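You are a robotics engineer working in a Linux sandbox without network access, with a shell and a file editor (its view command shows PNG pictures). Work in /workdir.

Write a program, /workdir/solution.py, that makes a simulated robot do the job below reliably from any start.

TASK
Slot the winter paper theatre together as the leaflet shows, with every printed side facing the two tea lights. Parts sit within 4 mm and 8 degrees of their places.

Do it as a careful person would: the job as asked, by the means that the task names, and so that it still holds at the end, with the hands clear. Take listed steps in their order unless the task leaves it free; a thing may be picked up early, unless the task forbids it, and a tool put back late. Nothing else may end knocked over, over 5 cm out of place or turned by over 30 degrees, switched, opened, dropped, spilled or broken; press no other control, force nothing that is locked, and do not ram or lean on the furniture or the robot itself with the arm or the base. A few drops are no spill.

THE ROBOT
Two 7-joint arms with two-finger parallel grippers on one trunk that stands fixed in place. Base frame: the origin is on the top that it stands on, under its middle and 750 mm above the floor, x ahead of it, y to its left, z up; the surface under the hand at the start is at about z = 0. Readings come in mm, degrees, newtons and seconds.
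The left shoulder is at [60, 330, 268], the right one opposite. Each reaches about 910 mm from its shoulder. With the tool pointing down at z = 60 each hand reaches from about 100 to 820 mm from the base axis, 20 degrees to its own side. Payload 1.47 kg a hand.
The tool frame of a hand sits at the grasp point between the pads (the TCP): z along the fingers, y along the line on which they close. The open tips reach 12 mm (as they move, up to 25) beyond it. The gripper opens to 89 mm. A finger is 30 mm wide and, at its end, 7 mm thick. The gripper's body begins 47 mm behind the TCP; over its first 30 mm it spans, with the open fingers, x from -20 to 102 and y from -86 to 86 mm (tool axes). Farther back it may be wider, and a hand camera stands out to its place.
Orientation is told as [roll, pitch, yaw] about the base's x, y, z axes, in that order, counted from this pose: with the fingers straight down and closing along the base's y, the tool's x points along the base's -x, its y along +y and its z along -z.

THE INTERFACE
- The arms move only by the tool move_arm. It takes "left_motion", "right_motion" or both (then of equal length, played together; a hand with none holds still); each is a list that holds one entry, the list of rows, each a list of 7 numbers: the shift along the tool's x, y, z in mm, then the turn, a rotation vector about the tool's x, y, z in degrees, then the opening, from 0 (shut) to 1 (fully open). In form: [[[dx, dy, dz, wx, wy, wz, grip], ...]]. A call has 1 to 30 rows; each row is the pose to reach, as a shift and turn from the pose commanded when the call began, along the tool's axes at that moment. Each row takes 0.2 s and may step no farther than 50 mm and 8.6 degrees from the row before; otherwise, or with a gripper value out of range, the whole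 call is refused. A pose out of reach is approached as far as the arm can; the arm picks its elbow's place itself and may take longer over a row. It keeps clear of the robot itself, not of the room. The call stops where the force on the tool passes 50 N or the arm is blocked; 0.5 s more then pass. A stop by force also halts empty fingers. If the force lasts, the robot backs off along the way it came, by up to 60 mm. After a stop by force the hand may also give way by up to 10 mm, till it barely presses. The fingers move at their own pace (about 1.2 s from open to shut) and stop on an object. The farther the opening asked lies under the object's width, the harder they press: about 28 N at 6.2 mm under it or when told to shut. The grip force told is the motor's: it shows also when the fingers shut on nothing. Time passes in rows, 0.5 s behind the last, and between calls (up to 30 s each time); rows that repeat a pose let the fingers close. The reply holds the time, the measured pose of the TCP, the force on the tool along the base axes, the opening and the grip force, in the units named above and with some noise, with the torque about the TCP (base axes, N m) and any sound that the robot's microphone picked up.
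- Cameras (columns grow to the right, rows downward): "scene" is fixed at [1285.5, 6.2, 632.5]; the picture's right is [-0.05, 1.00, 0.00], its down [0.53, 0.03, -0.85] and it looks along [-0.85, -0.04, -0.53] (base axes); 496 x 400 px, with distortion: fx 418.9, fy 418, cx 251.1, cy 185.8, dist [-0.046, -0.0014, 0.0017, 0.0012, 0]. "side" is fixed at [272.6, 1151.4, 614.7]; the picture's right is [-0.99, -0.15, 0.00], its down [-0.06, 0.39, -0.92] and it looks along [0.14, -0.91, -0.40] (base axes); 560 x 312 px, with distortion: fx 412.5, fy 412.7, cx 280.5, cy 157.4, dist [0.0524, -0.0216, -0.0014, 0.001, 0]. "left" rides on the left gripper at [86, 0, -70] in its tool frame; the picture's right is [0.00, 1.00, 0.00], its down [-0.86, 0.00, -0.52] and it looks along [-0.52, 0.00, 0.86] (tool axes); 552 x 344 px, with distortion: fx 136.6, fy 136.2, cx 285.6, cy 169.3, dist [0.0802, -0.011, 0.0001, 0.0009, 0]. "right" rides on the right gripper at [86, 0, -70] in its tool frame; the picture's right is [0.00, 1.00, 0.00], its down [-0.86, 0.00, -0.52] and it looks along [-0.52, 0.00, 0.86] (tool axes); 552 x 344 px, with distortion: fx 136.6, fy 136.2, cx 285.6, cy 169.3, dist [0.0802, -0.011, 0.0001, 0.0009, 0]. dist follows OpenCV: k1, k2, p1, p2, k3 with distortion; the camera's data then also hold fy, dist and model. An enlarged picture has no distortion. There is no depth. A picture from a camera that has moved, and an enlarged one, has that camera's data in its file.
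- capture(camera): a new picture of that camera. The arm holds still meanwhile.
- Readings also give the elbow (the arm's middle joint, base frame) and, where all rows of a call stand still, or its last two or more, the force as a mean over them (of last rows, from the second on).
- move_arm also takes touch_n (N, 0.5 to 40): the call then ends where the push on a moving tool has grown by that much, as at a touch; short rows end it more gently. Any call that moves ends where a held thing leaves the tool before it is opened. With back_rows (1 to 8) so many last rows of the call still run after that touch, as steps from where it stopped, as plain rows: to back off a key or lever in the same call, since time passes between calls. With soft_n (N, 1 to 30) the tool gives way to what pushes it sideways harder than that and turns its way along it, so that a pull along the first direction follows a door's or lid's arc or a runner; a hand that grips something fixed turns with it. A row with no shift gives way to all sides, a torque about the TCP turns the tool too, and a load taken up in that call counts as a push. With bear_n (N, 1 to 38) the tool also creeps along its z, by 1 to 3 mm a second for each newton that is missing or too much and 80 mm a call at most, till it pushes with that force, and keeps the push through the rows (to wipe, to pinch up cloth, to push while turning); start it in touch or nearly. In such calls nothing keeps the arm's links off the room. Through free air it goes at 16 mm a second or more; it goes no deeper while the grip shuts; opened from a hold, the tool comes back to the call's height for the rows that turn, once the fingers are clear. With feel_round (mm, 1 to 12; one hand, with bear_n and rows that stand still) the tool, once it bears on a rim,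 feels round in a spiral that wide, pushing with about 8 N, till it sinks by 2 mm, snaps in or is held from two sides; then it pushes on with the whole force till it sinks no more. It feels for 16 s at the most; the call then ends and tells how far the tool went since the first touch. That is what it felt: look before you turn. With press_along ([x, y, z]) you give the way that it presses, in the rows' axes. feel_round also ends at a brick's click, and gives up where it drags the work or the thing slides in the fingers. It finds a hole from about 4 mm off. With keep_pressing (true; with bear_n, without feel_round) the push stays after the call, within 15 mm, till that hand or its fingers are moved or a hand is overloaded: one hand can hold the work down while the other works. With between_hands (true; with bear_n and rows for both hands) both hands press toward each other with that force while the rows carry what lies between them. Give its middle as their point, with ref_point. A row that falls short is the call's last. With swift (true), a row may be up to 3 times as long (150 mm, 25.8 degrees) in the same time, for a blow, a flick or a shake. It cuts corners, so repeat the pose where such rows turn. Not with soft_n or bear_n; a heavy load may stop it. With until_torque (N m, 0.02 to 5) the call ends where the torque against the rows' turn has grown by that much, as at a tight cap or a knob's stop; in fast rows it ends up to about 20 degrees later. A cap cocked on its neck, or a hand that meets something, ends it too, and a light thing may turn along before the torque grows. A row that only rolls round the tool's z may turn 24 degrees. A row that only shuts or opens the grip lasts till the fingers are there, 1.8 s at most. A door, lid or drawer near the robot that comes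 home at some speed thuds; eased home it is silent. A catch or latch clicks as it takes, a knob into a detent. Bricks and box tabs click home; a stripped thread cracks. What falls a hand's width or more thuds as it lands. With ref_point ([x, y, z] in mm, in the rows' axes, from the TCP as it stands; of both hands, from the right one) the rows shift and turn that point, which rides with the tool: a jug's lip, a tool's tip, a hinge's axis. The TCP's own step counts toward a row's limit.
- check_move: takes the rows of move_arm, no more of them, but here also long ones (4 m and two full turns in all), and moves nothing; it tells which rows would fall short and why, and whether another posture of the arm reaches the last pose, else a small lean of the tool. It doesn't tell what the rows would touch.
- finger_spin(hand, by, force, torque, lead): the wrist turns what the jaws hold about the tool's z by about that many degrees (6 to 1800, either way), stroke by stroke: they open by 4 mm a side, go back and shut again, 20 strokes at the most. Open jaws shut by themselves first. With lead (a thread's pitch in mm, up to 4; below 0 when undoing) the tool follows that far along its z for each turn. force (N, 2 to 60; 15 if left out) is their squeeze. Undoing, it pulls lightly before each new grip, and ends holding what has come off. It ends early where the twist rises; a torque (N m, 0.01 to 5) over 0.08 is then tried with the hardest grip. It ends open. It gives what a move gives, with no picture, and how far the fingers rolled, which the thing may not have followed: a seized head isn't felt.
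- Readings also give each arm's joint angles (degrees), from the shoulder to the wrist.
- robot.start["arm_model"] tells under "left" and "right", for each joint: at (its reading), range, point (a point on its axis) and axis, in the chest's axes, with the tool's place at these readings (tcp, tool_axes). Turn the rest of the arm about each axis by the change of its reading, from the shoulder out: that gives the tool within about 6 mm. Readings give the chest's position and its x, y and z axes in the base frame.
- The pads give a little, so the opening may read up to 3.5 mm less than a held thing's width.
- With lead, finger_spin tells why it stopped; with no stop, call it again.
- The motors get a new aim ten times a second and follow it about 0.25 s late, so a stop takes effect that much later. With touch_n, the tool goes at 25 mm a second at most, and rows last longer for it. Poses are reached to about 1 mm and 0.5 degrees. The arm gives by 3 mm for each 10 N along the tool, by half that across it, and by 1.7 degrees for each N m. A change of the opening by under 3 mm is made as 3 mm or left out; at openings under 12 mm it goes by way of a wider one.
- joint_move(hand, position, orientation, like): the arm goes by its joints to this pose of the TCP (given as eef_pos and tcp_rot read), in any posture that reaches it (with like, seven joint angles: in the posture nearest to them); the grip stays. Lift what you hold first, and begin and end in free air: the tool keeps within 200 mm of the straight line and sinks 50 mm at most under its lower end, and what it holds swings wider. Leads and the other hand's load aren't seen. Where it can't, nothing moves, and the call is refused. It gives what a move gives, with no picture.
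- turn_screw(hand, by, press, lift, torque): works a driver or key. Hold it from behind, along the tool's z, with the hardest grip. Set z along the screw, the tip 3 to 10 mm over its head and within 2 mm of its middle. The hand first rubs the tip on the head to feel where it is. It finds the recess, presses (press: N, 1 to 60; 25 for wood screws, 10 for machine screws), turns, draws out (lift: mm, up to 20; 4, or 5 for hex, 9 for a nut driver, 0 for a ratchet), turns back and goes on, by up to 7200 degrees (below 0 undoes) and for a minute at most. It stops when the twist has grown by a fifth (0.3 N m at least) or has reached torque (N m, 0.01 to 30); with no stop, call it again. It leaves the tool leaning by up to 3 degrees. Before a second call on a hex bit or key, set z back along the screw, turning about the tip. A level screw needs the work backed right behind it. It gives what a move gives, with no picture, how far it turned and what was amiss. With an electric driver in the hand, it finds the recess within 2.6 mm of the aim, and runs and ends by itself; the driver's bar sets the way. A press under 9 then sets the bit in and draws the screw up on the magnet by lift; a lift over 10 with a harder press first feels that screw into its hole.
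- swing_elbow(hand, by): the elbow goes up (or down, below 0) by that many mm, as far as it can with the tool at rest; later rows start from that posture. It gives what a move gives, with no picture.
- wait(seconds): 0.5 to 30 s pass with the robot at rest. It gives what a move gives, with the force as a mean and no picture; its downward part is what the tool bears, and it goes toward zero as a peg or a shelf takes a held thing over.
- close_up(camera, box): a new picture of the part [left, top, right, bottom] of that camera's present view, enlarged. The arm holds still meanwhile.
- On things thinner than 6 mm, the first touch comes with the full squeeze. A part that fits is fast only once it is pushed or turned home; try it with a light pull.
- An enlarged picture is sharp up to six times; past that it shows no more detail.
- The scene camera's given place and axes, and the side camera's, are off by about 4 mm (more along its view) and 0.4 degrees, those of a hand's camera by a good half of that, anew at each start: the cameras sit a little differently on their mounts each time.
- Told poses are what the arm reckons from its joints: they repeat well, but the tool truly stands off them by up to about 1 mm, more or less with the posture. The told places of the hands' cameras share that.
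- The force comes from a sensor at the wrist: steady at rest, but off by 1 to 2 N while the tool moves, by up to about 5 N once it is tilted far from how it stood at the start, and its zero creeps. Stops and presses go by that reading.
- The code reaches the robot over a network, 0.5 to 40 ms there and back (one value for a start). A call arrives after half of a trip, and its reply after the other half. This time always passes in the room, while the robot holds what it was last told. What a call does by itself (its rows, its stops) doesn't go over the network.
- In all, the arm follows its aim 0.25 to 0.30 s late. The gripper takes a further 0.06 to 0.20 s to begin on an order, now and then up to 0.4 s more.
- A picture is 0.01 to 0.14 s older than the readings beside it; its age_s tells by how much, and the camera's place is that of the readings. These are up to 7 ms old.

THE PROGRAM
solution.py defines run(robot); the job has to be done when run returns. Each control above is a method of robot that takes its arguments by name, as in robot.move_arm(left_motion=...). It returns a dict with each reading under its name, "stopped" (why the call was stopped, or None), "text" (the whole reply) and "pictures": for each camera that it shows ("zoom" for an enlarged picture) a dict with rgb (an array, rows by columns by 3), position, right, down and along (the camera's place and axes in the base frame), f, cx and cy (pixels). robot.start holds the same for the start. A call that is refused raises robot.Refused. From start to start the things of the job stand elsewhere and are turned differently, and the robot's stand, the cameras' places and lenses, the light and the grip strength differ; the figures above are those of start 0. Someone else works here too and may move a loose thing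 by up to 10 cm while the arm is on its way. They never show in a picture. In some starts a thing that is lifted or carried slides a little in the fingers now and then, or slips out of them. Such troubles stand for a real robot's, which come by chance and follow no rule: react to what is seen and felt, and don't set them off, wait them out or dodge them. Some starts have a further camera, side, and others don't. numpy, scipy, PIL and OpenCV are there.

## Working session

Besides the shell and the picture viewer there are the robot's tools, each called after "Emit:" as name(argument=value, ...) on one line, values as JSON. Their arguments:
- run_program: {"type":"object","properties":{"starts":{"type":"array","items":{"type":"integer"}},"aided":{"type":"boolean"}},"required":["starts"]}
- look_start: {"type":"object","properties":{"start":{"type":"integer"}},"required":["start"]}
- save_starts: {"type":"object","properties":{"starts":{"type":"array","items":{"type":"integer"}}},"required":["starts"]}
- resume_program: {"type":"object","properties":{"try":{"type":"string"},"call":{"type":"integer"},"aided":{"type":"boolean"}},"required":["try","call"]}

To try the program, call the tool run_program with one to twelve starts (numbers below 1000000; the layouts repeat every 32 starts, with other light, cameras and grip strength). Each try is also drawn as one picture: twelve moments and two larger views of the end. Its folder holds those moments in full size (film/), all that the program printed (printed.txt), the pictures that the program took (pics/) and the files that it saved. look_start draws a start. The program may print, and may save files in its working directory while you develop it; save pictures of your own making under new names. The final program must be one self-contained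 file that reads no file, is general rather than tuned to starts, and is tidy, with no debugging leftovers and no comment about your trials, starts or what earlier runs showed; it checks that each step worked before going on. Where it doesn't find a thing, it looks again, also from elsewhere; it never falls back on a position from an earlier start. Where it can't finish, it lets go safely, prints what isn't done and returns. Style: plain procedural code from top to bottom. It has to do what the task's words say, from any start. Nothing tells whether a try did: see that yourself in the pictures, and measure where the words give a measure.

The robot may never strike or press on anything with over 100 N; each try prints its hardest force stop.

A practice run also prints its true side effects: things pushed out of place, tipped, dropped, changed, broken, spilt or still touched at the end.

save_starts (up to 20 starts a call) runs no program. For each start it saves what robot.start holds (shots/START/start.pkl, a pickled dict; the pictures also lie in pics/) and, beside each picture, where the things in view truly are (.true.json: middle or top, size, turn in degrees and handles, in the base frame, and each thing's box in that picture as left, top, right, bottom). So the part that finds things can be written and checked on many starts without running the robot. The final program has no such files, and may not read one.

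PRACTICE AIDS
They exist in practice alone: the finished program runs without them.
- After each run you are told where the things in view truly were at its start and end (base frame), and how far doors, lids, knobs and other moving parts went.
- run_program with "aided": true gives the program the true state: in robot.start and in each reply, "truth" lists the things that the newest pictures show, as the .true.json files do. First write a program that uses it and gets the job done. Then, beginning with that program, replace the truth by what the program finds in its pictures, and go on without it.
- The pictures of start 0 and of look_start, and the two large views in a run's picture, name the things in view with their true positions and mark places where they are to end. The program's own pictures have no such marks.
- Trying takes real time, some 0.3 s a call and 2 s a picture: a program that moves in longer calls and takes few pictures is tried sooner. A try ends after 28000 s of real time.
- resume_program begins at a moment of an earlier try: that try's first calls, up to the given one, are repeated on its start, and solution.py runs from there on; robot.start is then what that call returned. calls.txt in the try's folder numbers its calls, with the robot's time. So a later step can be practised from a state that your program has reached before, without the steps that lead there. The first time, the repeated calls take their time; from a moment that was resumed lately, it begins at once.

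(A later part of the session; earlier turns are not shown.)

View /workdir/v/a.png

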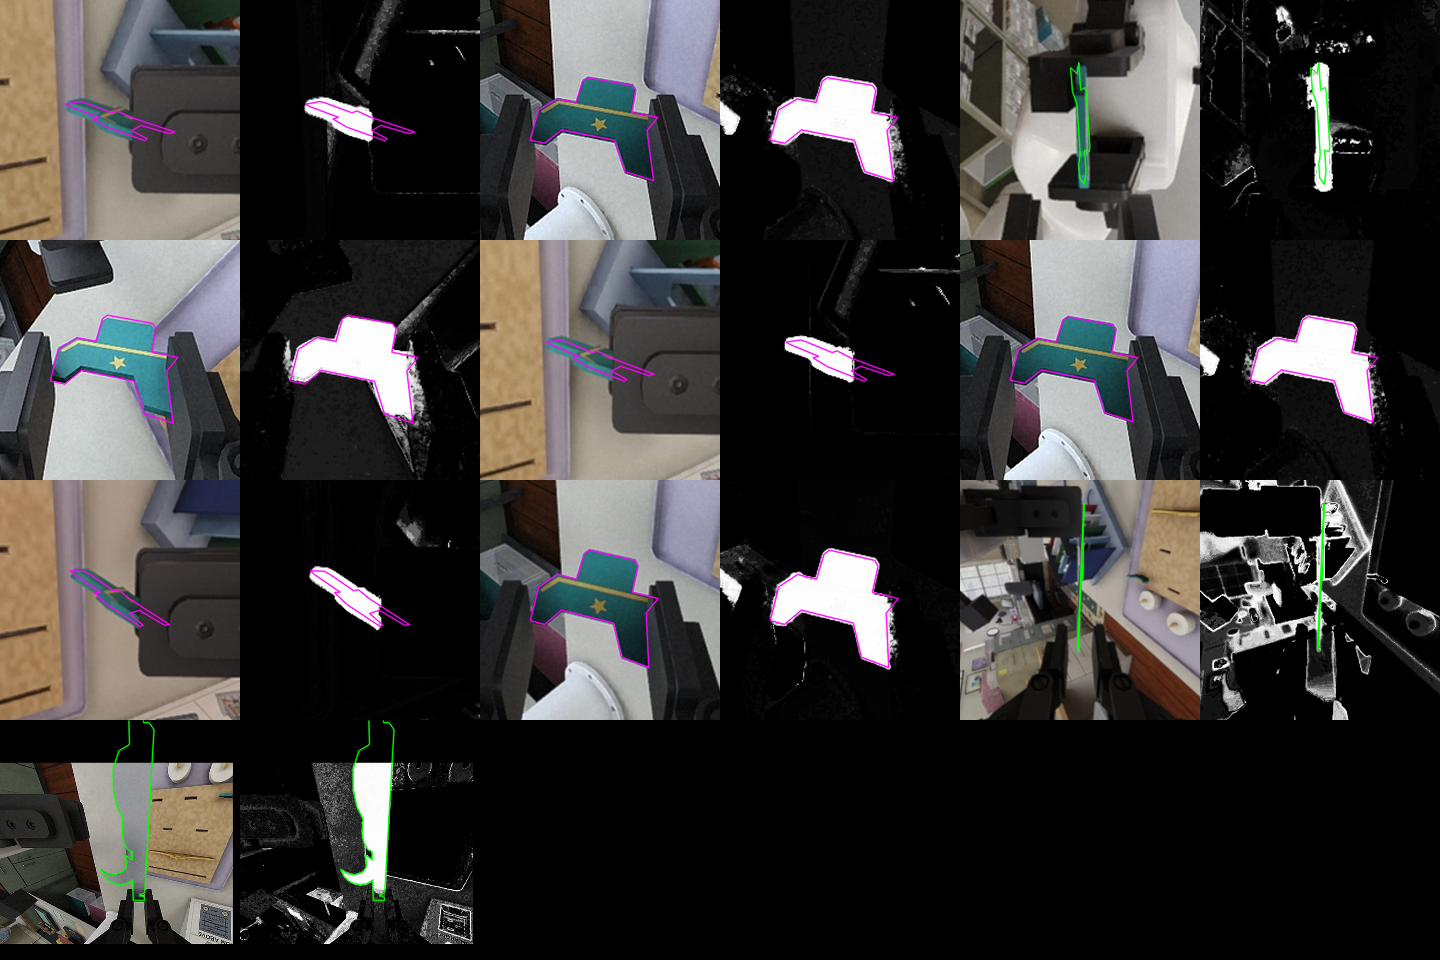

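View /workdir/v/b.png

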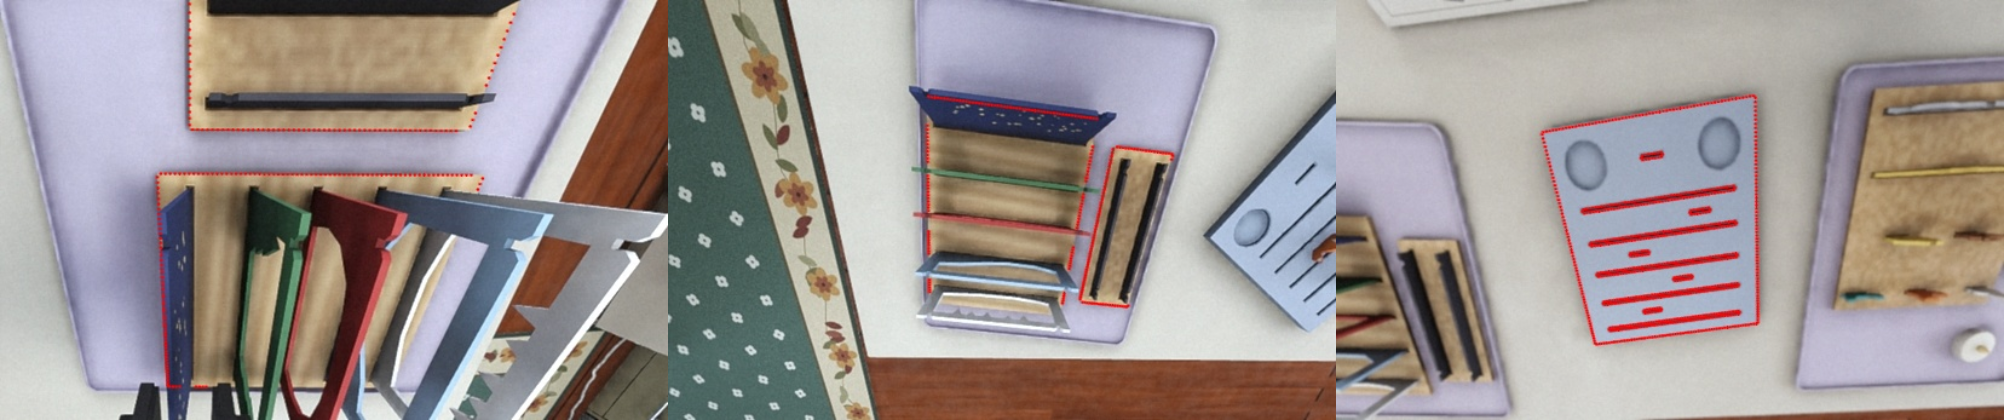

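```bash
cd /workdir && wc -l src/*.py && cat build.sh && cat dev/lg.py
```

```text
    26 src/10_head.py
    90 src/20_geom.py
    38 src/22_kit.py
    67 src/23_shapes.py
    76 src/25_look.py
    41 src/30_find.py
   103 src/32_fit.py
   108 src/40_arm.py
   212 src/50_move.py
   306 src/55_see.py
   231 src/57_loose.py
   106 src/60_plan.py
   129 src/62_handle.py
   248 src/64_recover.py
    73 src/65_stage.py
   104 src/66_job.py
  1958 total
#!/bin/bash
cd /workdir
if [ "$1" = final ]; then cat src/*.py | grep -v '# debug$' > solution.py; else cat src/*.py dev/debug.py $1 > solution.py; fi
python -m py_compile solution.py && wc -l solution.py
"""compact log: parts that needed anything special"""
import sys,re
for run in [a for a in sys.argv[1:] if a[0]!='-']:
    L=open(f'/workdir/runs/{run}/log.txt').read().splitlines(); blocks=[[]]
    for l in L:
        if '== ' in l: blocks.append([])
        blocks[-1].append(l)
    print('#####',run)
    for b in blocks[1:]:
        t='\n'.join(b)
        if not re.search('INJECT|lipped|swayed|stuck|UNFIN|found|STOP|recognise|light .*light \\[|NOT IN',t) and t.count('deliver')<2: continue
        out=[]
        for l in b:
            if re.search('measure |gripped|leans|lifted|in place|   bore|SOUND|refused|FINALE|   meet 0| reached|placed|left the tool',l) and not ('measure ' in l and float(l.split()[-3 if 'light' not in l else -2])<0.5): continue
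            l=re.sub(r'np\.float\d+\((.*?)\)',r'\1',l); l=re.sub(r' +',' ',l).replace('[ ','[').replace('. ',' ').replace('.]',']').replace('-0 ','0 '); l=re.sub(r' call \d+| w [\d.]+| t [\d.]+| grasp.*','',l).strip()
            n,l=l.split(' ',1); l=re.sub(r'lowered \[.*?\] short (\S+).*',r'low \1',l); l=re.sub(r'\[stuck.*','stuck',l); l=l.replace('swayed','sw').replace('deliver '+b[0].split('== ')[1].split(' call')[0],'deliver')
            out.append((n+' ' if re.match('==|found|held|Slip|hand|pick|STOP|meas|drag|NOT',l) else '')+l[:130])
        print(' | '.join(out))
```

```bash
cd /workdir && cat src/10_head.py src/20_geom.py src/22_kit.py src/23_shapes.py
```

```text
"""Slots the winter paper theatre together in the order of its leaflet.

Lengths are in mm and angles in degrees. A pose is a 4 x 4 matrix in the base frame. A card's own frame has its
origin in the middle of its lower edge, x along that edge, z up and the printed side toward -y. The front of the
stage, with the tea lights, is toward -y as well.
"""
from contextlib import suppress
from functools import cache
from itertools import islice

import cv2
import numpy as np
from numpy.linalg import inv, norm
from scipy.ndimage import gaussian_filter
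from scipy.optimize import least_squares
from scipy.spatial.transform import Rotation

HANDS = ("left", "right")


class Unfinished(Exception):
    """Why the job cannot go on."""


class Dropped(Exception):
    """The part has left the fingers."""


# ---------------------------------------------------------------- poses and pictures

def pose(x=0.0, y=0.0, z=0.0, yaw=0.0, pitch=0.0, roll=0.0):
    result = np.eye(4)
    if yaw or pitch or roll:
        result[:3, :3] = Rotation.from_euler("xyz", [roll, pitch, yaw], degrees=True).as_matrix()
    result[:3, 3] = x, y, z
    return result


def twist(six):
    """The pose made of a shift and a rotation vector."""
    result = pose(*six[:3])
    result[:3, :3] = Rotation.from_rotvec(six[3:], degrees=True).as_matrix()
    return result


def untwist(frame):
    return np.r_[frame[:3, 3], Rotation.from_matrix(frame[:3, :3]).as_rotvec(degrees=True)]


def yaw_of(frame):
    return np.degrees(np.arctan2(-frame[0, 1], frame[1, 1]))


def at(frame, points):
    return np.asarray(points, float) @ frame[:3, :3].T + frame[:3, 3]


def grid(*axes):
    return np.stack(np.meshgrid(*axes, indexing="ij"), -1).reshape(-1, len(axes)).astype(float)


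def span(reach, step):
    return np.arange(-round(reach / step), round(reach / step) + 1) * step


def ring(radius, z, count):
    angles = np.arange(count) * 2 * np.pi / count
    return np.c_[radius * np.cos(angles), radius * np.sin(angles), np.full(count, z)]


def as_view(picture):
    """A picture together with its camera's pose (x right, y down, z along the view)."""
    frame = pose(*picture["position"])
    frame[:3, :3] = Rotation.from_matrix(np.c_[picture["right"], picture["down"], picture["along"]]).as_matrix()
    return {**picture, "pose": frame, "rgb": picture["rgb"].astype(np.float32)}


def project(view, points):
    """Pixel columns and rows of points; what lies behind the camera falls outside the picture."""
    to_camera = inv(view["pose"]).astype(np.float32)
    x, y, z = np.moveaxis(np.asarray(points, np.float32) @ to_camera[:3, :3].T + to_camera[:3, 3], -1, 0)
    ahead = z > 0.3 * np.abs(x) + 0.3 * np.abs(y)
    x, y = x / np.where(ahead, z, 1), y / np.where(ahead, z, 1)
    if view.get("dist") is not None:
        square = np.minimum(x * x + y * y, 6)
        scale = 1 + square * (float(view["dist"][0]) + square * float(view["dist"][1]))
        x, y = x * scale, y * scale
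    return (np.where(ahead, float(view["f"]) * x + float(view["cx"]), np.float32(-99)),
            float(view.get("fy", view["f"])) * y + float(view["cy"]))


def sample(view, image, points):
    """The values of an image of that view where the points show; zero outside it."""
    columns, rows = (a.reshape(-1, a.shape[-1]) for a in project(view, points))
    return cv2.remap(image, columns, rows, cv2.INTER_LINEAR).reshape(points.shape[:-1] + image.shape[2:])


def in_view(view, points):
    columns, rows = project(view, points)
    height, width = view["rgb"].shape[:2]
    return (columns > 2) & (columns < width - 3) & (rows > 2) & (rows < height - 3)


def placed(frame, shifts, points):
    """The points of a thing at `frame` after each of the shifts (x, y, yaw) in its own axes."""
    cos, sin = np.cos(np.radians(shifts[:, 2:])), np.sin(np.radians(shifts[:, 2:]))
    x, y, z = points.T
    moved = np.stack([shifts[:, :1] + cos * x - sin * y, shifts[:, 1:2] + sin * x + cos * y, z + 0 * cos], -1)
    return at(frame, moved)


def best_shifts(score, shifts, count=1):
    """The shifts that score highest, and their scores."""
    scores = np.concatenate([score(shifts[i:i + 4000]) for i in range(0, len(shifts), 4000)])
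    order = np.argsort(-scores)[:count]
    return shifts[order], scores[order]


# ---------------------------------------------------------------- the kit

def card(rack, in_rack, on_stage, width, height, grip, sink=12, foot=20, jaws=(20, 0, 14)):
    """A card: where it stands in its rack (x, y, yaw) and on the stage (x, y, z, yaw), its size, how high over its
    lower edge the finger tips take it, how deep it sinks into its place, the width of its foot, and the jaws'
    opening to come over it, to hold it and to let go of it."""
    return {"rack": rack, "in_rack": pose(*in_rack[:2], 5, in_rack[2]), "on_stage": pose(*on_stage), "width": width,
            "height": height, "grip": grip, "sink": sink, "foot": foot, "jaws": jaws}


def panel(in_rack, on_stage):
    return card("panel rack", (0, in_rack, 0), (0, on_stage, 6), 150, 112, 92, foot=150)


# All parts, in the order of the leaflet.
CARDS = {
    "cottage": card("figure rack", (-35, -23.5, 0), (22, 70, 6), 42, 64, 32),
    "deer": card("figure rack", (35, -23.5, 0), (-16, 40, 6), 42, 58, 26),
    "fox": card("figure rack", (0, -78.5, 0), (26, 10, 6), 44, 48, 24),
    "snowman": card("figure rack", (65, -78.5, 0), (-40, -20, 6), 24, 57, 28),
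    "night sky": panel(80, 85),
    "hill": panel(-40, 55),
    "forest": panel(40, 25),
    "icicles": panel(-80, -5),
    "curtain": panel(0, -35),
    "first comb": card("panel rack", (154, 0, 90), (-64, 25, 102, 90), 140, 30, 18.5, 16, 140),
    "second comb": card("panel rack", (118, 0, 90), (64, 25, 102, 90), 140, 30, 18.5, 16, 140),
    "moon crest": card("figure rack", (0, 78.5, 0), (0, 85, 120), 146, 48, 11, foot=146),
    "star crest": card("figure rack", (0, 31.5, 0), (0, -35, 120), 146, 45, 13, foot=146),
    "sleigh": card("figure rack", (-65, -78.5, 0), (0, -70, 6), 42, 35, 20, jaws=(52, 35, 50)),
}
LIGHTS = {name: {"on_stage": pose(x, -70, 12), "height": 35, "grip": 7, "sink": 6, "jaws": (52, 31.5, 47)}
          for name, x in (("first tea light", -62), ("second tea light", 62))}
PARTS = {**CARDS, **LIGHTS}
PANELS = ("night sky", "hill", "forest", "icicles", "curtain")
COMBS = ("first comb", "second comb")


def polygon(*numbers):
    return np.reshape(numbers, (-1, 2)).astype(float)


def mirrored(*numbers):
    """The corners of a symmetric outline, from those of its right half."""
    return np.r_[polygon(*numbers), polygon(*numbers)[::-1] * [-1, 1]]


TAB = (-10, 12, -10, 2, -8.5, 0, 8.5, 0, 10, 2, 10, 12)
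CREST_FOOT = (60, 0, 62.3, 3, 62.3, 6, 65.7, 6, 65.7, 3, 68, 0, 73, 0, 73, 14)
PANEL = mirrored(73.5, 0, 75, 2, 75, 112, 68.5, 112, 65.7, 109, 65.7, 104, 62.3, 104, 62.3, 109, 59.5, 112)
COMB = mirrored(1.7, 8, 1.7, 3, 4, 0, 26, 0, 28.3, 3, 28.3, 8, 31.7, 8, 31.7, 3, 34, 0, 56, 0, 58.3, 3, 58.3, 8, 61.7, 8,
                61.7, 3, 64, 0, 70, 0, 70, 30, 64, 30, 61.7, 27, 61.7, 24, 58.3, 24, 58.3, 27, 56, 30)

# Each card's outline as corners (x, z), anticlockwise from the front, and then its window, clockwise.
SHAPES = {
    "cottage": [polygon(*TAB, 17, 12, 17, 42, 21, 42, 13, 51, 13, 62, 7, 62, 7, 57.5, 0, 64, -21, 42, -17, 42, -17, 12)],
    "deer": [polygon(*TAB, 15, 12, 15, 15, 13, 15, 14, 33, 17, 39, -4, 38, -7, 47, -2, 57, -6, 57, -10, 51.5, -13, 58,
                     -17, 57, -13.5, 48, -21, 44, -20, 41, -13, 41, -11, 15, -15, 15, -15, 12),
             polygon(-7, 15, -6, 27, 7, 27, 9, 15)],
    "fox": [polygon(*TAB, 13, 12, 20, 20, 20, 33, 14, 28, 10, 20.5, 6, 30, 1, 36, 2, 48, -3, 43, -8, 43, -13, 48,
                    -13, 38, -9, 32, -12, 12)],
    "snowman": [mirrored(*TAB[6:], 12, 12, 12, 15, 8, 15, 10.5, 18, 12, 24, 10.5, 30, 5.5, 36, 8, 41, 5.5, 47, 9, 47,
                         9, 49.5, 5, 49.5, 5, 57)],
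    "night sky": [PANEL],
    "hill": [PANEL, polygon(-62, 98, 62, 98, 62, 47, 40, 29, 9, 27, -15, 37, -40, 53, -62, 61)],
    "forest": [PANEL, polygon(-62, 98, 62, 98, 62, 67, 56, 82, 47, 60, 51, 60, 43.5, 42, 48, 42, 40.5, 25, -38, 25,
                              -46, 44, -41, 44, -49.5, 65, -45.5, 65, -55, 90, -62, 72)],
    "icicles": [PANEL, polygon(-62, 98, -43, 98, -38, 82, -33, 98, -29, 98, -24, 88, -19, 98, -13, 98, -8, 86, -3, 98,
                               9, 98, 14, 90, 19, 98, 25, 98, 30, 84, 35, 98, 62, 98, 62, 34, 48, 28, 24, 22, -22, 22.5,
                               -62, 33)],
    "curtain": [PANEL, mirrored(55, 20.5, 59, 48, 55, 70, 42, 88, 22, 95, 1, 97)[::-1]],
    "first comb": [COMB],
    "second comb": [COMB],
    "moon crest": [np.r_[np.roll(mirrored(*CREST_FOOT), 8, 0), polygon(
        42, 14, 47, 21, 48, 28, 47, 35, 43, 41, 37, 45, 29, 46.5, 34, 40, 35.5, 33, 31, 23.5, 26, 20.5, 20, 19.5, 13, 21,
        18, 14, 10, 14, 8, 18, 2, 21, -6, 22, -16, 20.5, -24, 24.5, -34, 26, -44, 25, -52, 20.5, -54.5, 14)]],
    "star crest": [mirrored(*CREST_FOOT, 48, 14, 22, 22, 9, 22, 8.5, 25, 16, 33, 5, 35, 0.1, 45)],
    "sleigh": [polygon(*TAB, 17, 12, 22, 18, 21, 30, 16, 30, 12, 24, -6, 24, -11, 34, -20, 35, -16, 18, -19, 12)],
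}

# Rectangles that together cover a crest more closely than one does: from x, to x, height.
BLOCKS = {"moon crest": ((-73, 73, 14), (-55, 10, 26), (13, 48, 47)), "star crest": ((-73, 73, 14), (-45, 45, 22), (-16, 16, 45))}

# Where a card that lies flat can be pinched edge to edge: the middle of the pads (x, z), the angle of the line on
# which they close, and the width between them.
AT_TAB = (0, -4.5, 0, 20)
AT_BARS = [(x, z, 0, 13) for x in (-68.5, 68.5) for z in (80, 66, 52)]
AT_TOP = [(x, 105, 90, 14) for x in (-30, 0, 30)]
PINCHES = {
    "cottage": [AT_TAB, (0, 24, 0, 34), (0, 32, 90, 64)],
    "deer": [AT_TAB, (0, 6, 0, 30), (-4, 29, 90, 58)],
    "fox": [AT_TAB, (3.5, 28, 0, 33), (-4, 24, 90, 48)],
    "snowman": [AT_TAB, (0, 19, 0, 24), (0, 28.5, 90, 57)],
    "night sky": [(side * x, z, -side * angle, 12) for side in (-1, 1) for x, z, angle in ((75.6, 120.1, 20), (78.1, 119.7, 30))],
    "hill": AT_BARS[:1] + AT_BARS[3:5] + AT_TOP + [(24, 14.4, 90, 28.8)],
    "forest": AT_TOP + [(x, 12.5, 90, 25) for x in (-16, 18)],
    "icicles": AT_BARS + [(0, 11.2, 90, 22.4)],
    "curtain": [(x, 48, 0, 18.6) for x in (-65.7, 65.7)] + [(0, 103.7, 90, 16.6)] + [(x, 10.2, 90, 20.5) for x in (-34, 0, 34)],
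    **dict.fromkeys(COMBS, [(x, 15, 90, 30) for x in (-60, -45, -15, 15, 45, 60)]),
    "moon crest": [(-72, 7, 90, 14), (67, 7, 90, 14), (-34, 13, 90, 26), (-4, 11, 90, 22)],
    "star crest": [(x, 7, 90, 14) for x in (-65, 65)] + [(x, 11, 90, 22) for x in (-33, 33)] + [(0, 22.5, 90, 45)],
    "sleigh": [AT_TAB, (1, 25, 10, 40), (-6, 17.5, 90, 35)],
}
```

```bash
cd /workdir && cat src/25_look.py src/30_find.py src/32_fit.py src/40_arm.py
```

```text
LEAFLET_LEAN = pose(z=4, roll=-30)

# The wooden plates of the racks, in which the cards stand: middle (x, y) and half sizes.
PLATES = {"figure rack": [(0, 0, 85, 95)], "panel rack": [(0, 0, 83, 100), (136, 0, 30, 80)]}
# The trays that carry them: middle (x, y) and half sizes.
TRAYS = {"figure rack": (20, -44, 135, 155), "panel rack": (42, 18, 135, 155)}

# Colours as log(red / green), log(blue / green) and log(green), each less that of the table top: mean and spread.
COLOURS = {
    "white": ((0.0, 0.01, 0.1), (0.035, 0.045, 0.22)),
    "blue": ((-0.1, 0.13, -0.05), (0.045, 0.06, 0.25)),
    "lilac": ((0.01, 0.12, 0.0), (0.035, 0.045, 0.2)),
    "wood": ((0.13, -0.26, -0.12), (0.06, 0.11, 0.25)),
    "flame": ((0.05, -0.27, 0.0), (0.04, 0.1, 0.2)),
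    "navy": ((-0.2, 0.55, -1.3), (0.2, 0.25, 0.6)),
}

# Where each thing shows a colour, in its own frame: (colour, weight, points). A weight below 0 forbids the colour.
MARKS = {
    "stage": [
        ("blue", 0.6, grid(span(84, 28), span(90, 30), [18])),
        ("blue", -0.6, np.r_[grid([-116, 116], span(90, 30), [0]), grid(span(90, 30), [-121, 121], [0])])],
    "figure rack": [
        ("wood", 0.5, grid(span(76, 38), [-87, -50, 5, 55, 88], [13])),
        ("lilac", 0.3, np.r_[grid([-100, 100, 130], span(90, 45), [5]), grid(span(90, 45), [-110, -175], [5])]),
        ("white", 0.2, np.r_[grid([-135, 165], span(90, 45) - 40, [0]), grid(span(90, 45), [-212, 128], [0])])],
    "panel rack": [
        ("wood", 0.4, np.r_[grid([-79, 79], [-94, -60, -20, 20, 60, 94], [13]), grid([136], span(70, 20), [13])]),
        ("lilac", 0.4, np.r_[grid(span(110, 37) + 45, [-118, 122, 155], [5]), grid([95], span(90, 45), [5])]),
        ("white", 0.2, np.r_[grid([-108, 198], span(120, 40) + 20, [0]), grid(span(90, 45) + 45, [-150, 190], [0])])],
    "leaflet": [
        ("white", 0.7, at(LEAFLET_LEAN, np.r_[grid(span(200, 100), [0], [28, 50, 115, 140, 200, 235]),
                                              grid([-150, -50, 50, 150], [0], [5, 172]),
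                                              grid([100, 150, 195], [0], [290])])),
        ("white", -0.7, at(LEAFLET_LEAN, grid([-162, -138, -62, -38, 38, 62, 138, 162], [0],
                                              [35, 55, 120, 140, 207, 225])))],
    "tea light": [("flame", 0.5, ring(1.5, 25, 4)), ("white", 1.0, ring(12, 19, 12))],
}
NIGHT_SKY_MARK = ("navy", 0.25, grid(span(60, 20), [80], [92, 108]))

# The tones in which each thing shows, lit or in shade: mean, and the spreads of the colour and of the brightness.
WHITE, DARK = (0, 0.04, 0.05, 0.025, 0.22), (0.02, 0.11, -1.4, 0.05, 0.45)
PAINTS = {
    "table": [(0, 0, 0, 0.015, 0.07), (0.005, -0.01, -0.25, 0.02, 0.25)],
    "stage": [(-0.09, 0.15, -0.17, 0.02, 0.2), DARK],
    "tray": [(0.02, 0.145, -0.17, 0.02, 0.2)],
    "wood": [(0.14, -0.24, -0.2, 0.045, 0.22), (0.2, -0.3, -1.0, 0.1, 0.5)],
    "paper": [(0, 0, 0.1, 0.02, 0.15), WHITE, (0, 0, -0.7, 0.3, 0.6)],
    "robot": [WHITE, (0, 0.04, -1.3, 0.08, 0.7)],
    "cottage": [(0.1, -0.56, -0.15, 0.08, 0.3), WHITE],
    "deer": [(0.42, -0.35, -0.8, 0.07, 0.3)],
    "fox": [(0.5, -0.6, -0.5, 0.09, 0.3)],
    "snowman": [WHITE, DARK],
    "night sky": [(-0.16, 0.53, -1.3, 0.1, 0.35)],
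    "hill": [(-0.19, 0.17, -0.15, 0.035, 0.3)],
    "forest": [(-0.43, -0.28, -0.6, 0.09, 0.4)],
    "icicles": [WHITE],
    "curtain": [(0.83, 0, -1.05, 0.12, 0.35)],
    "moon crest": [(0.01, 0.05, -0.2, 0.022, 0.28), (0.02, -0.12, 0.05, 0.04, 0.22)],
    "star crest": [(0.16, -0.66, -0.2, 0.08, 0.3)],
    "sleigh": [(-0.75, 0.04, -0.45, 0.17, 0.3)],
    **dict.fromkeys(COMBS, [DARK]),
    **dict.fromkeys(LIGHTS, [(0, 0, 0.1, 0.02, 0.18)]),
}

# Where the outline hardly tells the front from the back, the print does: its spots (x, z), whether they are brighter
# (1) or darker (-1) than the card, and a step (x, z) that leads from a spot to plain card on either side.
PRINTS = {
    "cottage": (grid([-6.5], [16, 22, 28]), -1, (7, 0)),
    "snowman": (grid([-2, 0, 2], [34.3]), -1, (0, 3.5)),
    "night sky": (polygon(4.4, 57.7, 57, 62.7, 43.3, 55.7, 14.9, 81.6, 33.5, 47.5, -3, 55, -25.8, 74.8), 1, (0, 4.5)),
    "forest": (grid([-54, 54], [31.5, 49.5, 67.5]), 1, (0, 4)),
    "curtain": (grid(span(60, 30), [15.3, 100.5]), 1, (0, 3)),
    "star crest": (grid([-48, -36, -24, -12, 12, 24, 36, 48], [8.8]), -1, (0, 4)),
}


# ---------------------------------------------------------------- finding things roughly, by colour

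def tones_of(view):
    """Each pixel's log(red / green), log(blue / green) and log(green)."""
    logs = np.log(cv2.GaussianBlur(view["rgb"], (0, 0), 0.7) + 3)
    return np.dstack([logs[..., 0] - logs[..., 1], logs[..., 2] - logs[..., 1], logs[..., 1]])


def commonest(tones):
    """The commonest of the brighter tones."""
    tones = tones[tones[:, 2] >= np.percentile(tones[:, 2], 90) - 0.4]
    tried = tones[::len(tones) // 400 + 1]
    return tried[(norm((tried[:, None] - tones[None]) / [0.025, 0.025, 0.15], axis=2) < 1).sum(1).argmax()]


def colour_maps(view):
    """For each named colour, how well each pixel matches it, with the table top taken as white."""
    tones, top = tones_of(view), grid(np.arange(50, 750, 15), np.arange(-650, 650, 15), [0])
    tones -= commonest(sample(view, tones, top[None])[0][in_view(view, top)])
    return {name: np.exp(-0.5 * (((tones - mean) / spread) ** 2).sum(2)).astype(np.float32)
            for name, (mean, spread) in COLOURS.items()}


def find_by_colour(view, marks, around, reach, taken=(), apart=260, step=16, yaws=range(0, 360, 10)):
    """The pose near `around` at which a thing's coloured marks fit the view best, and how well (0 to 1)."""
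    maps = colour_maps(view)

    def score(shifts):
        shares = [sample(view, maps[colour], placed(around, shifts, points)).mean(1) for colour, _, points in marks]
        return np.prod([(share if mark[1] > 0 else 1 - share) ** abs(mark[1]) for share, mark in zip(shares, marks)], 0)

    shifts = grid(span(reach, step), span(reach, step), yaws)
    for other in taken:
        shifts = shifts[norm(shifts[:, :2] - (inv(around) @ other)[:2, 3], axis=1) > apart]
    shifts, _ = best_shifts(score, shifts, 30)
    for size, count in ((step / 2, 10), (step / 4, 5), (step / 8, 1)):
        nearby = grid(span(2, 1), span(2, 1), span(1, 0.5) * (len(yaws) > 1)) * size
        shifts, scores = best_shifts(score, np.unique((shifts[:, None] + nearby).reshape(-1, 3), axis=0), count)
    return around @ pose(*shifts[0, :2], 0, shifts[0, 2]), scores[0]


# ---------------------------------------------------------------- measuring things exactly, by their edges

BRIGHTER, WARMER = np.ones(3) / 3, np.array([1.0, 0, -1])


def outline(corners, tint, spacing=3.0, face=(0, 0, 1)):
    """Samples along a line of corners, each with its point, its normal (to the right, seen from `face`), its
    direction, and the tint: the weights of red, green and blue that step up by 1 or more along that normal."""
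    samples = []
    for start, end in zip(np.array(corners[:-1], float), np.array(corners[1:], float)):
        along, count = (end - start) / norm(end - start), max(1, round(norm(end - start) / spacing))
        samples += [(start + (end - start) * (i + 0.5) / count, np.cross(along, face), along, tint)
                    for i in range(count)]
    return np.array(samples)


def rectangle(x, y, z, half_x, half_y, tint, spacing=3.0):
    corners = [(x + i * half_x, y + j * half_y, z) for i, j in ((-1, -1), (1, -1), (1, 1), (-1, 1), (-1, -1))]
    return outline(corners, tint, spacing)


def plate_edges(eye, x, y, top, bottom, half_x, half_y, tint):
    """A plate's silhouette from `eye`: the upper edge of the far sides and the lower edge of the near ones."""
    samples = rectangle(x, y, top, half_x, half_y, tint)
    samples[((eye - samples[:, 0]) * samples[:, 1]).sum(1) > 0, 0, 2] = bottom
    return samples


def hidden(eye, points, boxes):
    """Which of the points lie behind one of the boxes."""
    boxes = np.asarray(boxes)
    start = np.einsum("bi,bij->bj", eye - boxes[:, :3, 3], boxes[:, :3, :3])
    way = np.einsum("ni,bij->nbj", points - eye, boxes[:, :3, :3]) + 1e-9
    ends = np.array([(side * (boxes[:, 3, :3] + 1.5) - start) / way for side in (-1, 1)])
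    enter, leave = ends.min(0).max(2), ends.max(0).min(2)
    return ((enter < leave) & (enter > 0) & (enter < 1)).any(1)


def edge_score(view, frame, edges, shifts, width):
    """For each shift of the thing, the mean evidence for its edges, from -1 to 1."""
    inner, outer = (sample(view, view["rgb"], placed(frame, shifts, edges[:, 0] + side * width * edges[:, 1]))
                    for side in (-1, 1))
    return np.clip(((outer - inner) * edges[:, 3]).sum(2) / 2, -1, 1).mean(1)


def edge_offsets(view, frame, edges, reach):
    """How far along its normal each edge shows from its place, and whether it shows at all."""
    steps = span(reach + 0.75, 0.15)
    profile = sum(sample(view, view["rgb"], at(frame, (edges[:, 0] + i * edges[:, 2])[:, None]
                                                + steps[:, None] * edges[:, None, 1])) for i in (-0.8, 0, 0.8))
    profile = cv2.GaussianBlur((profile * edges[:, None, 3]).sum(2) / 3, (5, 1), 1.2)
    rise = profile[:, 8:] - profile[:, :-8]
    peak, rows = rise[:, 1:-1].argmax(1) + 1, np.arange(len(edges))
    before, top, after = (rise[rows, peak + i] for i in (-1, 0, 1))
    offsets = steps[peak + 4] + 0.15 * np.clip((before - after) / (2 * (before - 2 * top + after) - 1e-9), -1, 1)
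    return offsets, (top > 0.5) & (top >= np.maximum(before, after))


def offset_slopes(view, frame, edges, moved):
    """How the edges' offsets grow with a twist of the frame `moved`, were the edges to go with it."""
    points, normals, alongs = at(frame, edges[:, 0]), edges[:, 1] @ frame[:3, :3].T, edges[:, 2] @ frame[:3, :3].T
    planes = np.cross(alongs, points - view["pose"][:3, 3])
    planes /= (planes * normals).sum(1, keepdims=True)
    return np.c_[planes @ moved[:3, :3], np.radians(np.cross(points - moved[:3, 3], planes) @ moved[:3, :3])]


def solve_robustly(slopes, offsets, expected, spreads, scale):
    """The change that explains most of the offsets, held toward `expected` where they tell little."""
    change = np.zeros(slopes.shape[1])
    for wide in (4, 2, 1, 1, 1):
        weights = 1 / (1 + ((offsets - slopes @ change) / (wide * scale)) ** 2) ** 2
        change = np.linalg.solve(slopes.T * weights @ slopes + np.diag(1 / np.square(spreads)),
                                 slopes.T * weights @ offsets + expected / np.square(spreads))
    return change


def search_edges(view, frame, edges, reach, turn, step=2.0):
    """The pose within `reach` and `turn` of the frame at which the edges show best, and their score."""
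    shifts = grid(span(reach, step), span(reach, step), span(turn, 1.2))
    shifts, _ = best_shifts(lambda rows: edge_score(view, frame, edges[::2], rows, 0.85 * step), shifts, 5)
    nearby = grid(span(2, 1) * 0.375 * step, span(2, 1) * 0.375 * step, span(0.8, 0.4) * (turn > 0))
    shifts, scores = best_shifts(lambda rows: edge_score(view, frame, edges, rows, step / 2),
                                 (shifts[:, None] + nearby).reshape(-1, 3))
    return frame @ pose(*shifts[0, :2], 0, shifts[0, 2]), scores[0]


def fit_edges(view, frame, edges, spreads, height=None):
    """Refines a pose so that the edges fit, as far as the spreads allow; a thing that stands is held to `height`."""
    for reach in (1.8, 1.2, 0.9):
        offsets, seen = edge_offsets(view, frame, edges, reach)
        expected = [0, 0, 0 if height is None else height - frame[2, 3], 0, 0, 0]
        slopes = offset_slopes(view, frame, edges, frame)
        frame = frame @ twist(solve_robustly(slopes[seen], offsets[seen], expected, spreads, 0.4))
    return frame


def borne_out(view, frame, edges):
    """The share of the edges that show at their places, across x or across y, whichever is less."""
    offsets, seen = edge_offsets(view, frame, edges, 0.9)
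    weights = edges[:, 1, :2] ** 2
    return (weights[seen & (np.abs(offsets) < 0.7)].sum(0) / (weights.sum(0) + 3)).min()


# ---------------------------------------------------------------- the arm and what it may touch

DOWN = np.diag([-1.0, 1.0, -1.0, 1.0])
# The shifts and turns that shut jaws leave open: they centre a part between them and turn it flat to their pads.
ALONG_PADS = np.diag([1, 0, 1, 0, 1, 0])


def forward(arm, joints):
    """For rows of joint angles: the tool's poses, and a point on each joint's axis and its direction."""
    turn, shift = np.tile(np.eye(3), (len(joints), 1, 1)), np.tile(arm["chest"], (len(joints), 1))
    points, axes = [], []
    for i, change in enumerate((joints - arm["at"]).T):
        points.append(turn @ arm["point"][i] + shift)
        axes.append(turn @ arm["axis"][i])
        step = Rotation.from_rotvec(axes[i] * change[:, None], degrees=True).as_matrix()
        turn, shift = step @ turn, (step @ (shift - points[i])[..., None])[..., 0] + points[i]
    tools = np.tile(np.eye(4), (len(joints), 1, 1))
    tools[:, :3, :3], tools[:, :3, 3] = turn @ arm["tool_axes"].T, turn @ arm["tcp"] + shift
    return tools, np.stack(points, 1), np.stack(axes, 1)


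def solve_joints(arm, tools):
    """Elbow-up joint angles for the tool poses, and the room that each leaves to the arm's limits in degrees."""
    tools = np.asarray(tools)
    side = -np.sign(arm["point"][0, 1])
    bearing = np.degrees(np.arctan2(*(tools[:, :2, 3] - arm["point"][0, :2]).T[::-1]))
    yaws = np.array([yaw_of(tool) for tool in tools])
    joints = np.tile([0.0, 10, -arm["swivel"], 90, 0, 80, 0], (len(tools), 1))
    joints[:, 0], joints[:, 6] = side * bearing + arm["swivel"], -side * ((yaws - bearing) % 360 - 180)
    free = [0, 1, 3, 4, 5, 6]
    for _ in range(18):
        now, points, axes = forward(arm, joints)
        turn = Rotation.from_matrix(tools[:, :3, :3] @ now[:, :3, :3].transpose(0, 2, 1)).as_rotvec()
        miss = np.c_[tools[:, :3, 3] - now[:, :3, 3], 200 * turn]
        slopes = np.dstack([np.cross(axes, now[:, None, :3, 3] - points), 200 * axes])[:, free]
        step = np.linalg.solve(slopes @ slopes.transpose(0, 2, 1) + 200 * np.eye(6), slopes @ miss[..., None])
        joints[:, free] += np.degrees(np.clip(step[..., 0], -0.3, 0.3))
    joints[:, 6] = (joints[:, 6] + 180) % 360 - 180
    room = np.minimum(joints - arm["range"][:, 0], arm["range"][:, 1] - joints).min(1)
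    room = np.minimum(room, np.minimum(joints[:, 3] - 28, joints[:, 5] - 10))
    return joints, np.where(norm(miss, axis=1) < 1, room, -norm(miss, axis=1))


def box(frame, x, y, z):
    """A box that spans these ranges of the frame: its pose, with its half sizes in the last row."""
    result = frame @ pose(sum(x) / 2, sum(y) / 2, sum(z) / 2)
    result[3, :3] = [abs(end - start) / 2 for start, end in (x, y, z)]
    return result


def top_of(each):
    return each[2, 3] + np.abs(each[2, :3]) @ each[3, :3]


def distances_to(boxes, points):
    """How far each of the points lies outside each of the boxes."""
    boxes = np.asarray(boxes)
    inside = np.einsum("...bi,bij->...bj", points[..., None, :] - boxes[:, :3, 3], boxes[:, :3, :3])
    return norm(np.maximum(np.abs(inside) - boxes[:, 3, :3], 0), axis=-1)


def tip_reach(width):
    """How far the finger tips stand beyond the TCP at this opening."""
    return np.sqrt(55 ** 2 - (width / 2 - 8.6) ** 2) - 30


def hand_boxes(tool, width):
    tip, half = tip_reach(width), width / 2
    boxes = [box(tool, (-20, 20), (-max(52, half + 42), max(52, half + 42)), (-50, tip - 58)),
             box(tool, (-38, 38), (-52, 52), (-150, -47)),
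             box(tool, (-58, 0), (-25, 25), (-122, -78)),
             box(tool, (0, 102), (-24, 24), (-92, -53))]
    for side in (-1, 1):
        for thick, back, front in ((7, 12, 0), (12, 34, 12), (18, 60, 34)):
            boxes.append(box(tool, (-15.5, 15.5), (side * half, side * (half + thick)), (tip - back, tip - front)))
    return boxes


def box_gap(ones, others):
    """The least gap between two sets of boxes, along the axes that part them; negative where they overlap."""
    a, b = np.asarray(ones)[:, None], np.asarray(others)[None]
    a_axes, b_axes = np.broadcast_arrays(a[..., :3, :3].swapaxes(2, 3), b[..., :3, :3].swapaxes(2, 3))
    crossed = np.cross(a_axes[:, :, :, None], b_axes[:, :, None]).reshape(*a_axes.shape[:2], 9, 3)
    axes = np.concatenate([a_axes, b_axes, crossed / (norm(crossed, axis=3, keepdims=True) + 1e-9)], 2)
    gaps = (np.abs(axes @ (a - b)[..., :3, 3:])[..., 0] - (np.abs(axes @ a[..., :3, :3]) * a[..., 3:, :3]).sum(3)
            - (np.abs(axes @ b[..., :3, :3]) * b[..., 3:, :3]).sum(3))
    return np.where(norm(axes, axis=3) > 0.9, gaps, -np.inf).max(2).min()


def arm_links(arm, joints):
    """For rows of joint angles, the arm's links as rods with round ends: start, end and radius."""
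    tools, points, axes = forward(arm, joints)
    upward = (points[:, 2] - points[:, 1]) / norm(arm["point"][2] - arm["point"][1])
    housing = points[:, 1] - np.sign(arm["point"][0, 1]) * 88 * axes[:, 1]
    bend = points[:, 4] + axes[:, 4] * ((points[:, 3] - points[:, 4]) * axes[:, 4]).sum(1)[:, None]
    wrist = tools[:, :3, 3] - 247 * tools[:, :3, 2]
    return [(points[:, 1], points[:, 2], 58), (points[:, 2], points[:, 3], 70), (points[:, 3], bend, 60),
            (bend, points[:, 4], 58), (points[:, 4], wrist, 62), (wrist, wrist + 110 * tools[:, :3, 2], 52)] + [
        (start - 18 * upward, start + 140 * upward, 31)
        for start in (housing + ahead * np.cross(axes[:, 1], upward) for ahead in (-25, 25))]


def arm_gaps(arm, joints, boxes):
    """For rows of joint angles, the least gap between the arm's links and the boxes."""
    return np.min([distances_to(boxes, np.linspace(start, end, 16)).min((0, 2)) - radius
                   for start, end, radius in arm_links(arm, joints)], 0)
```

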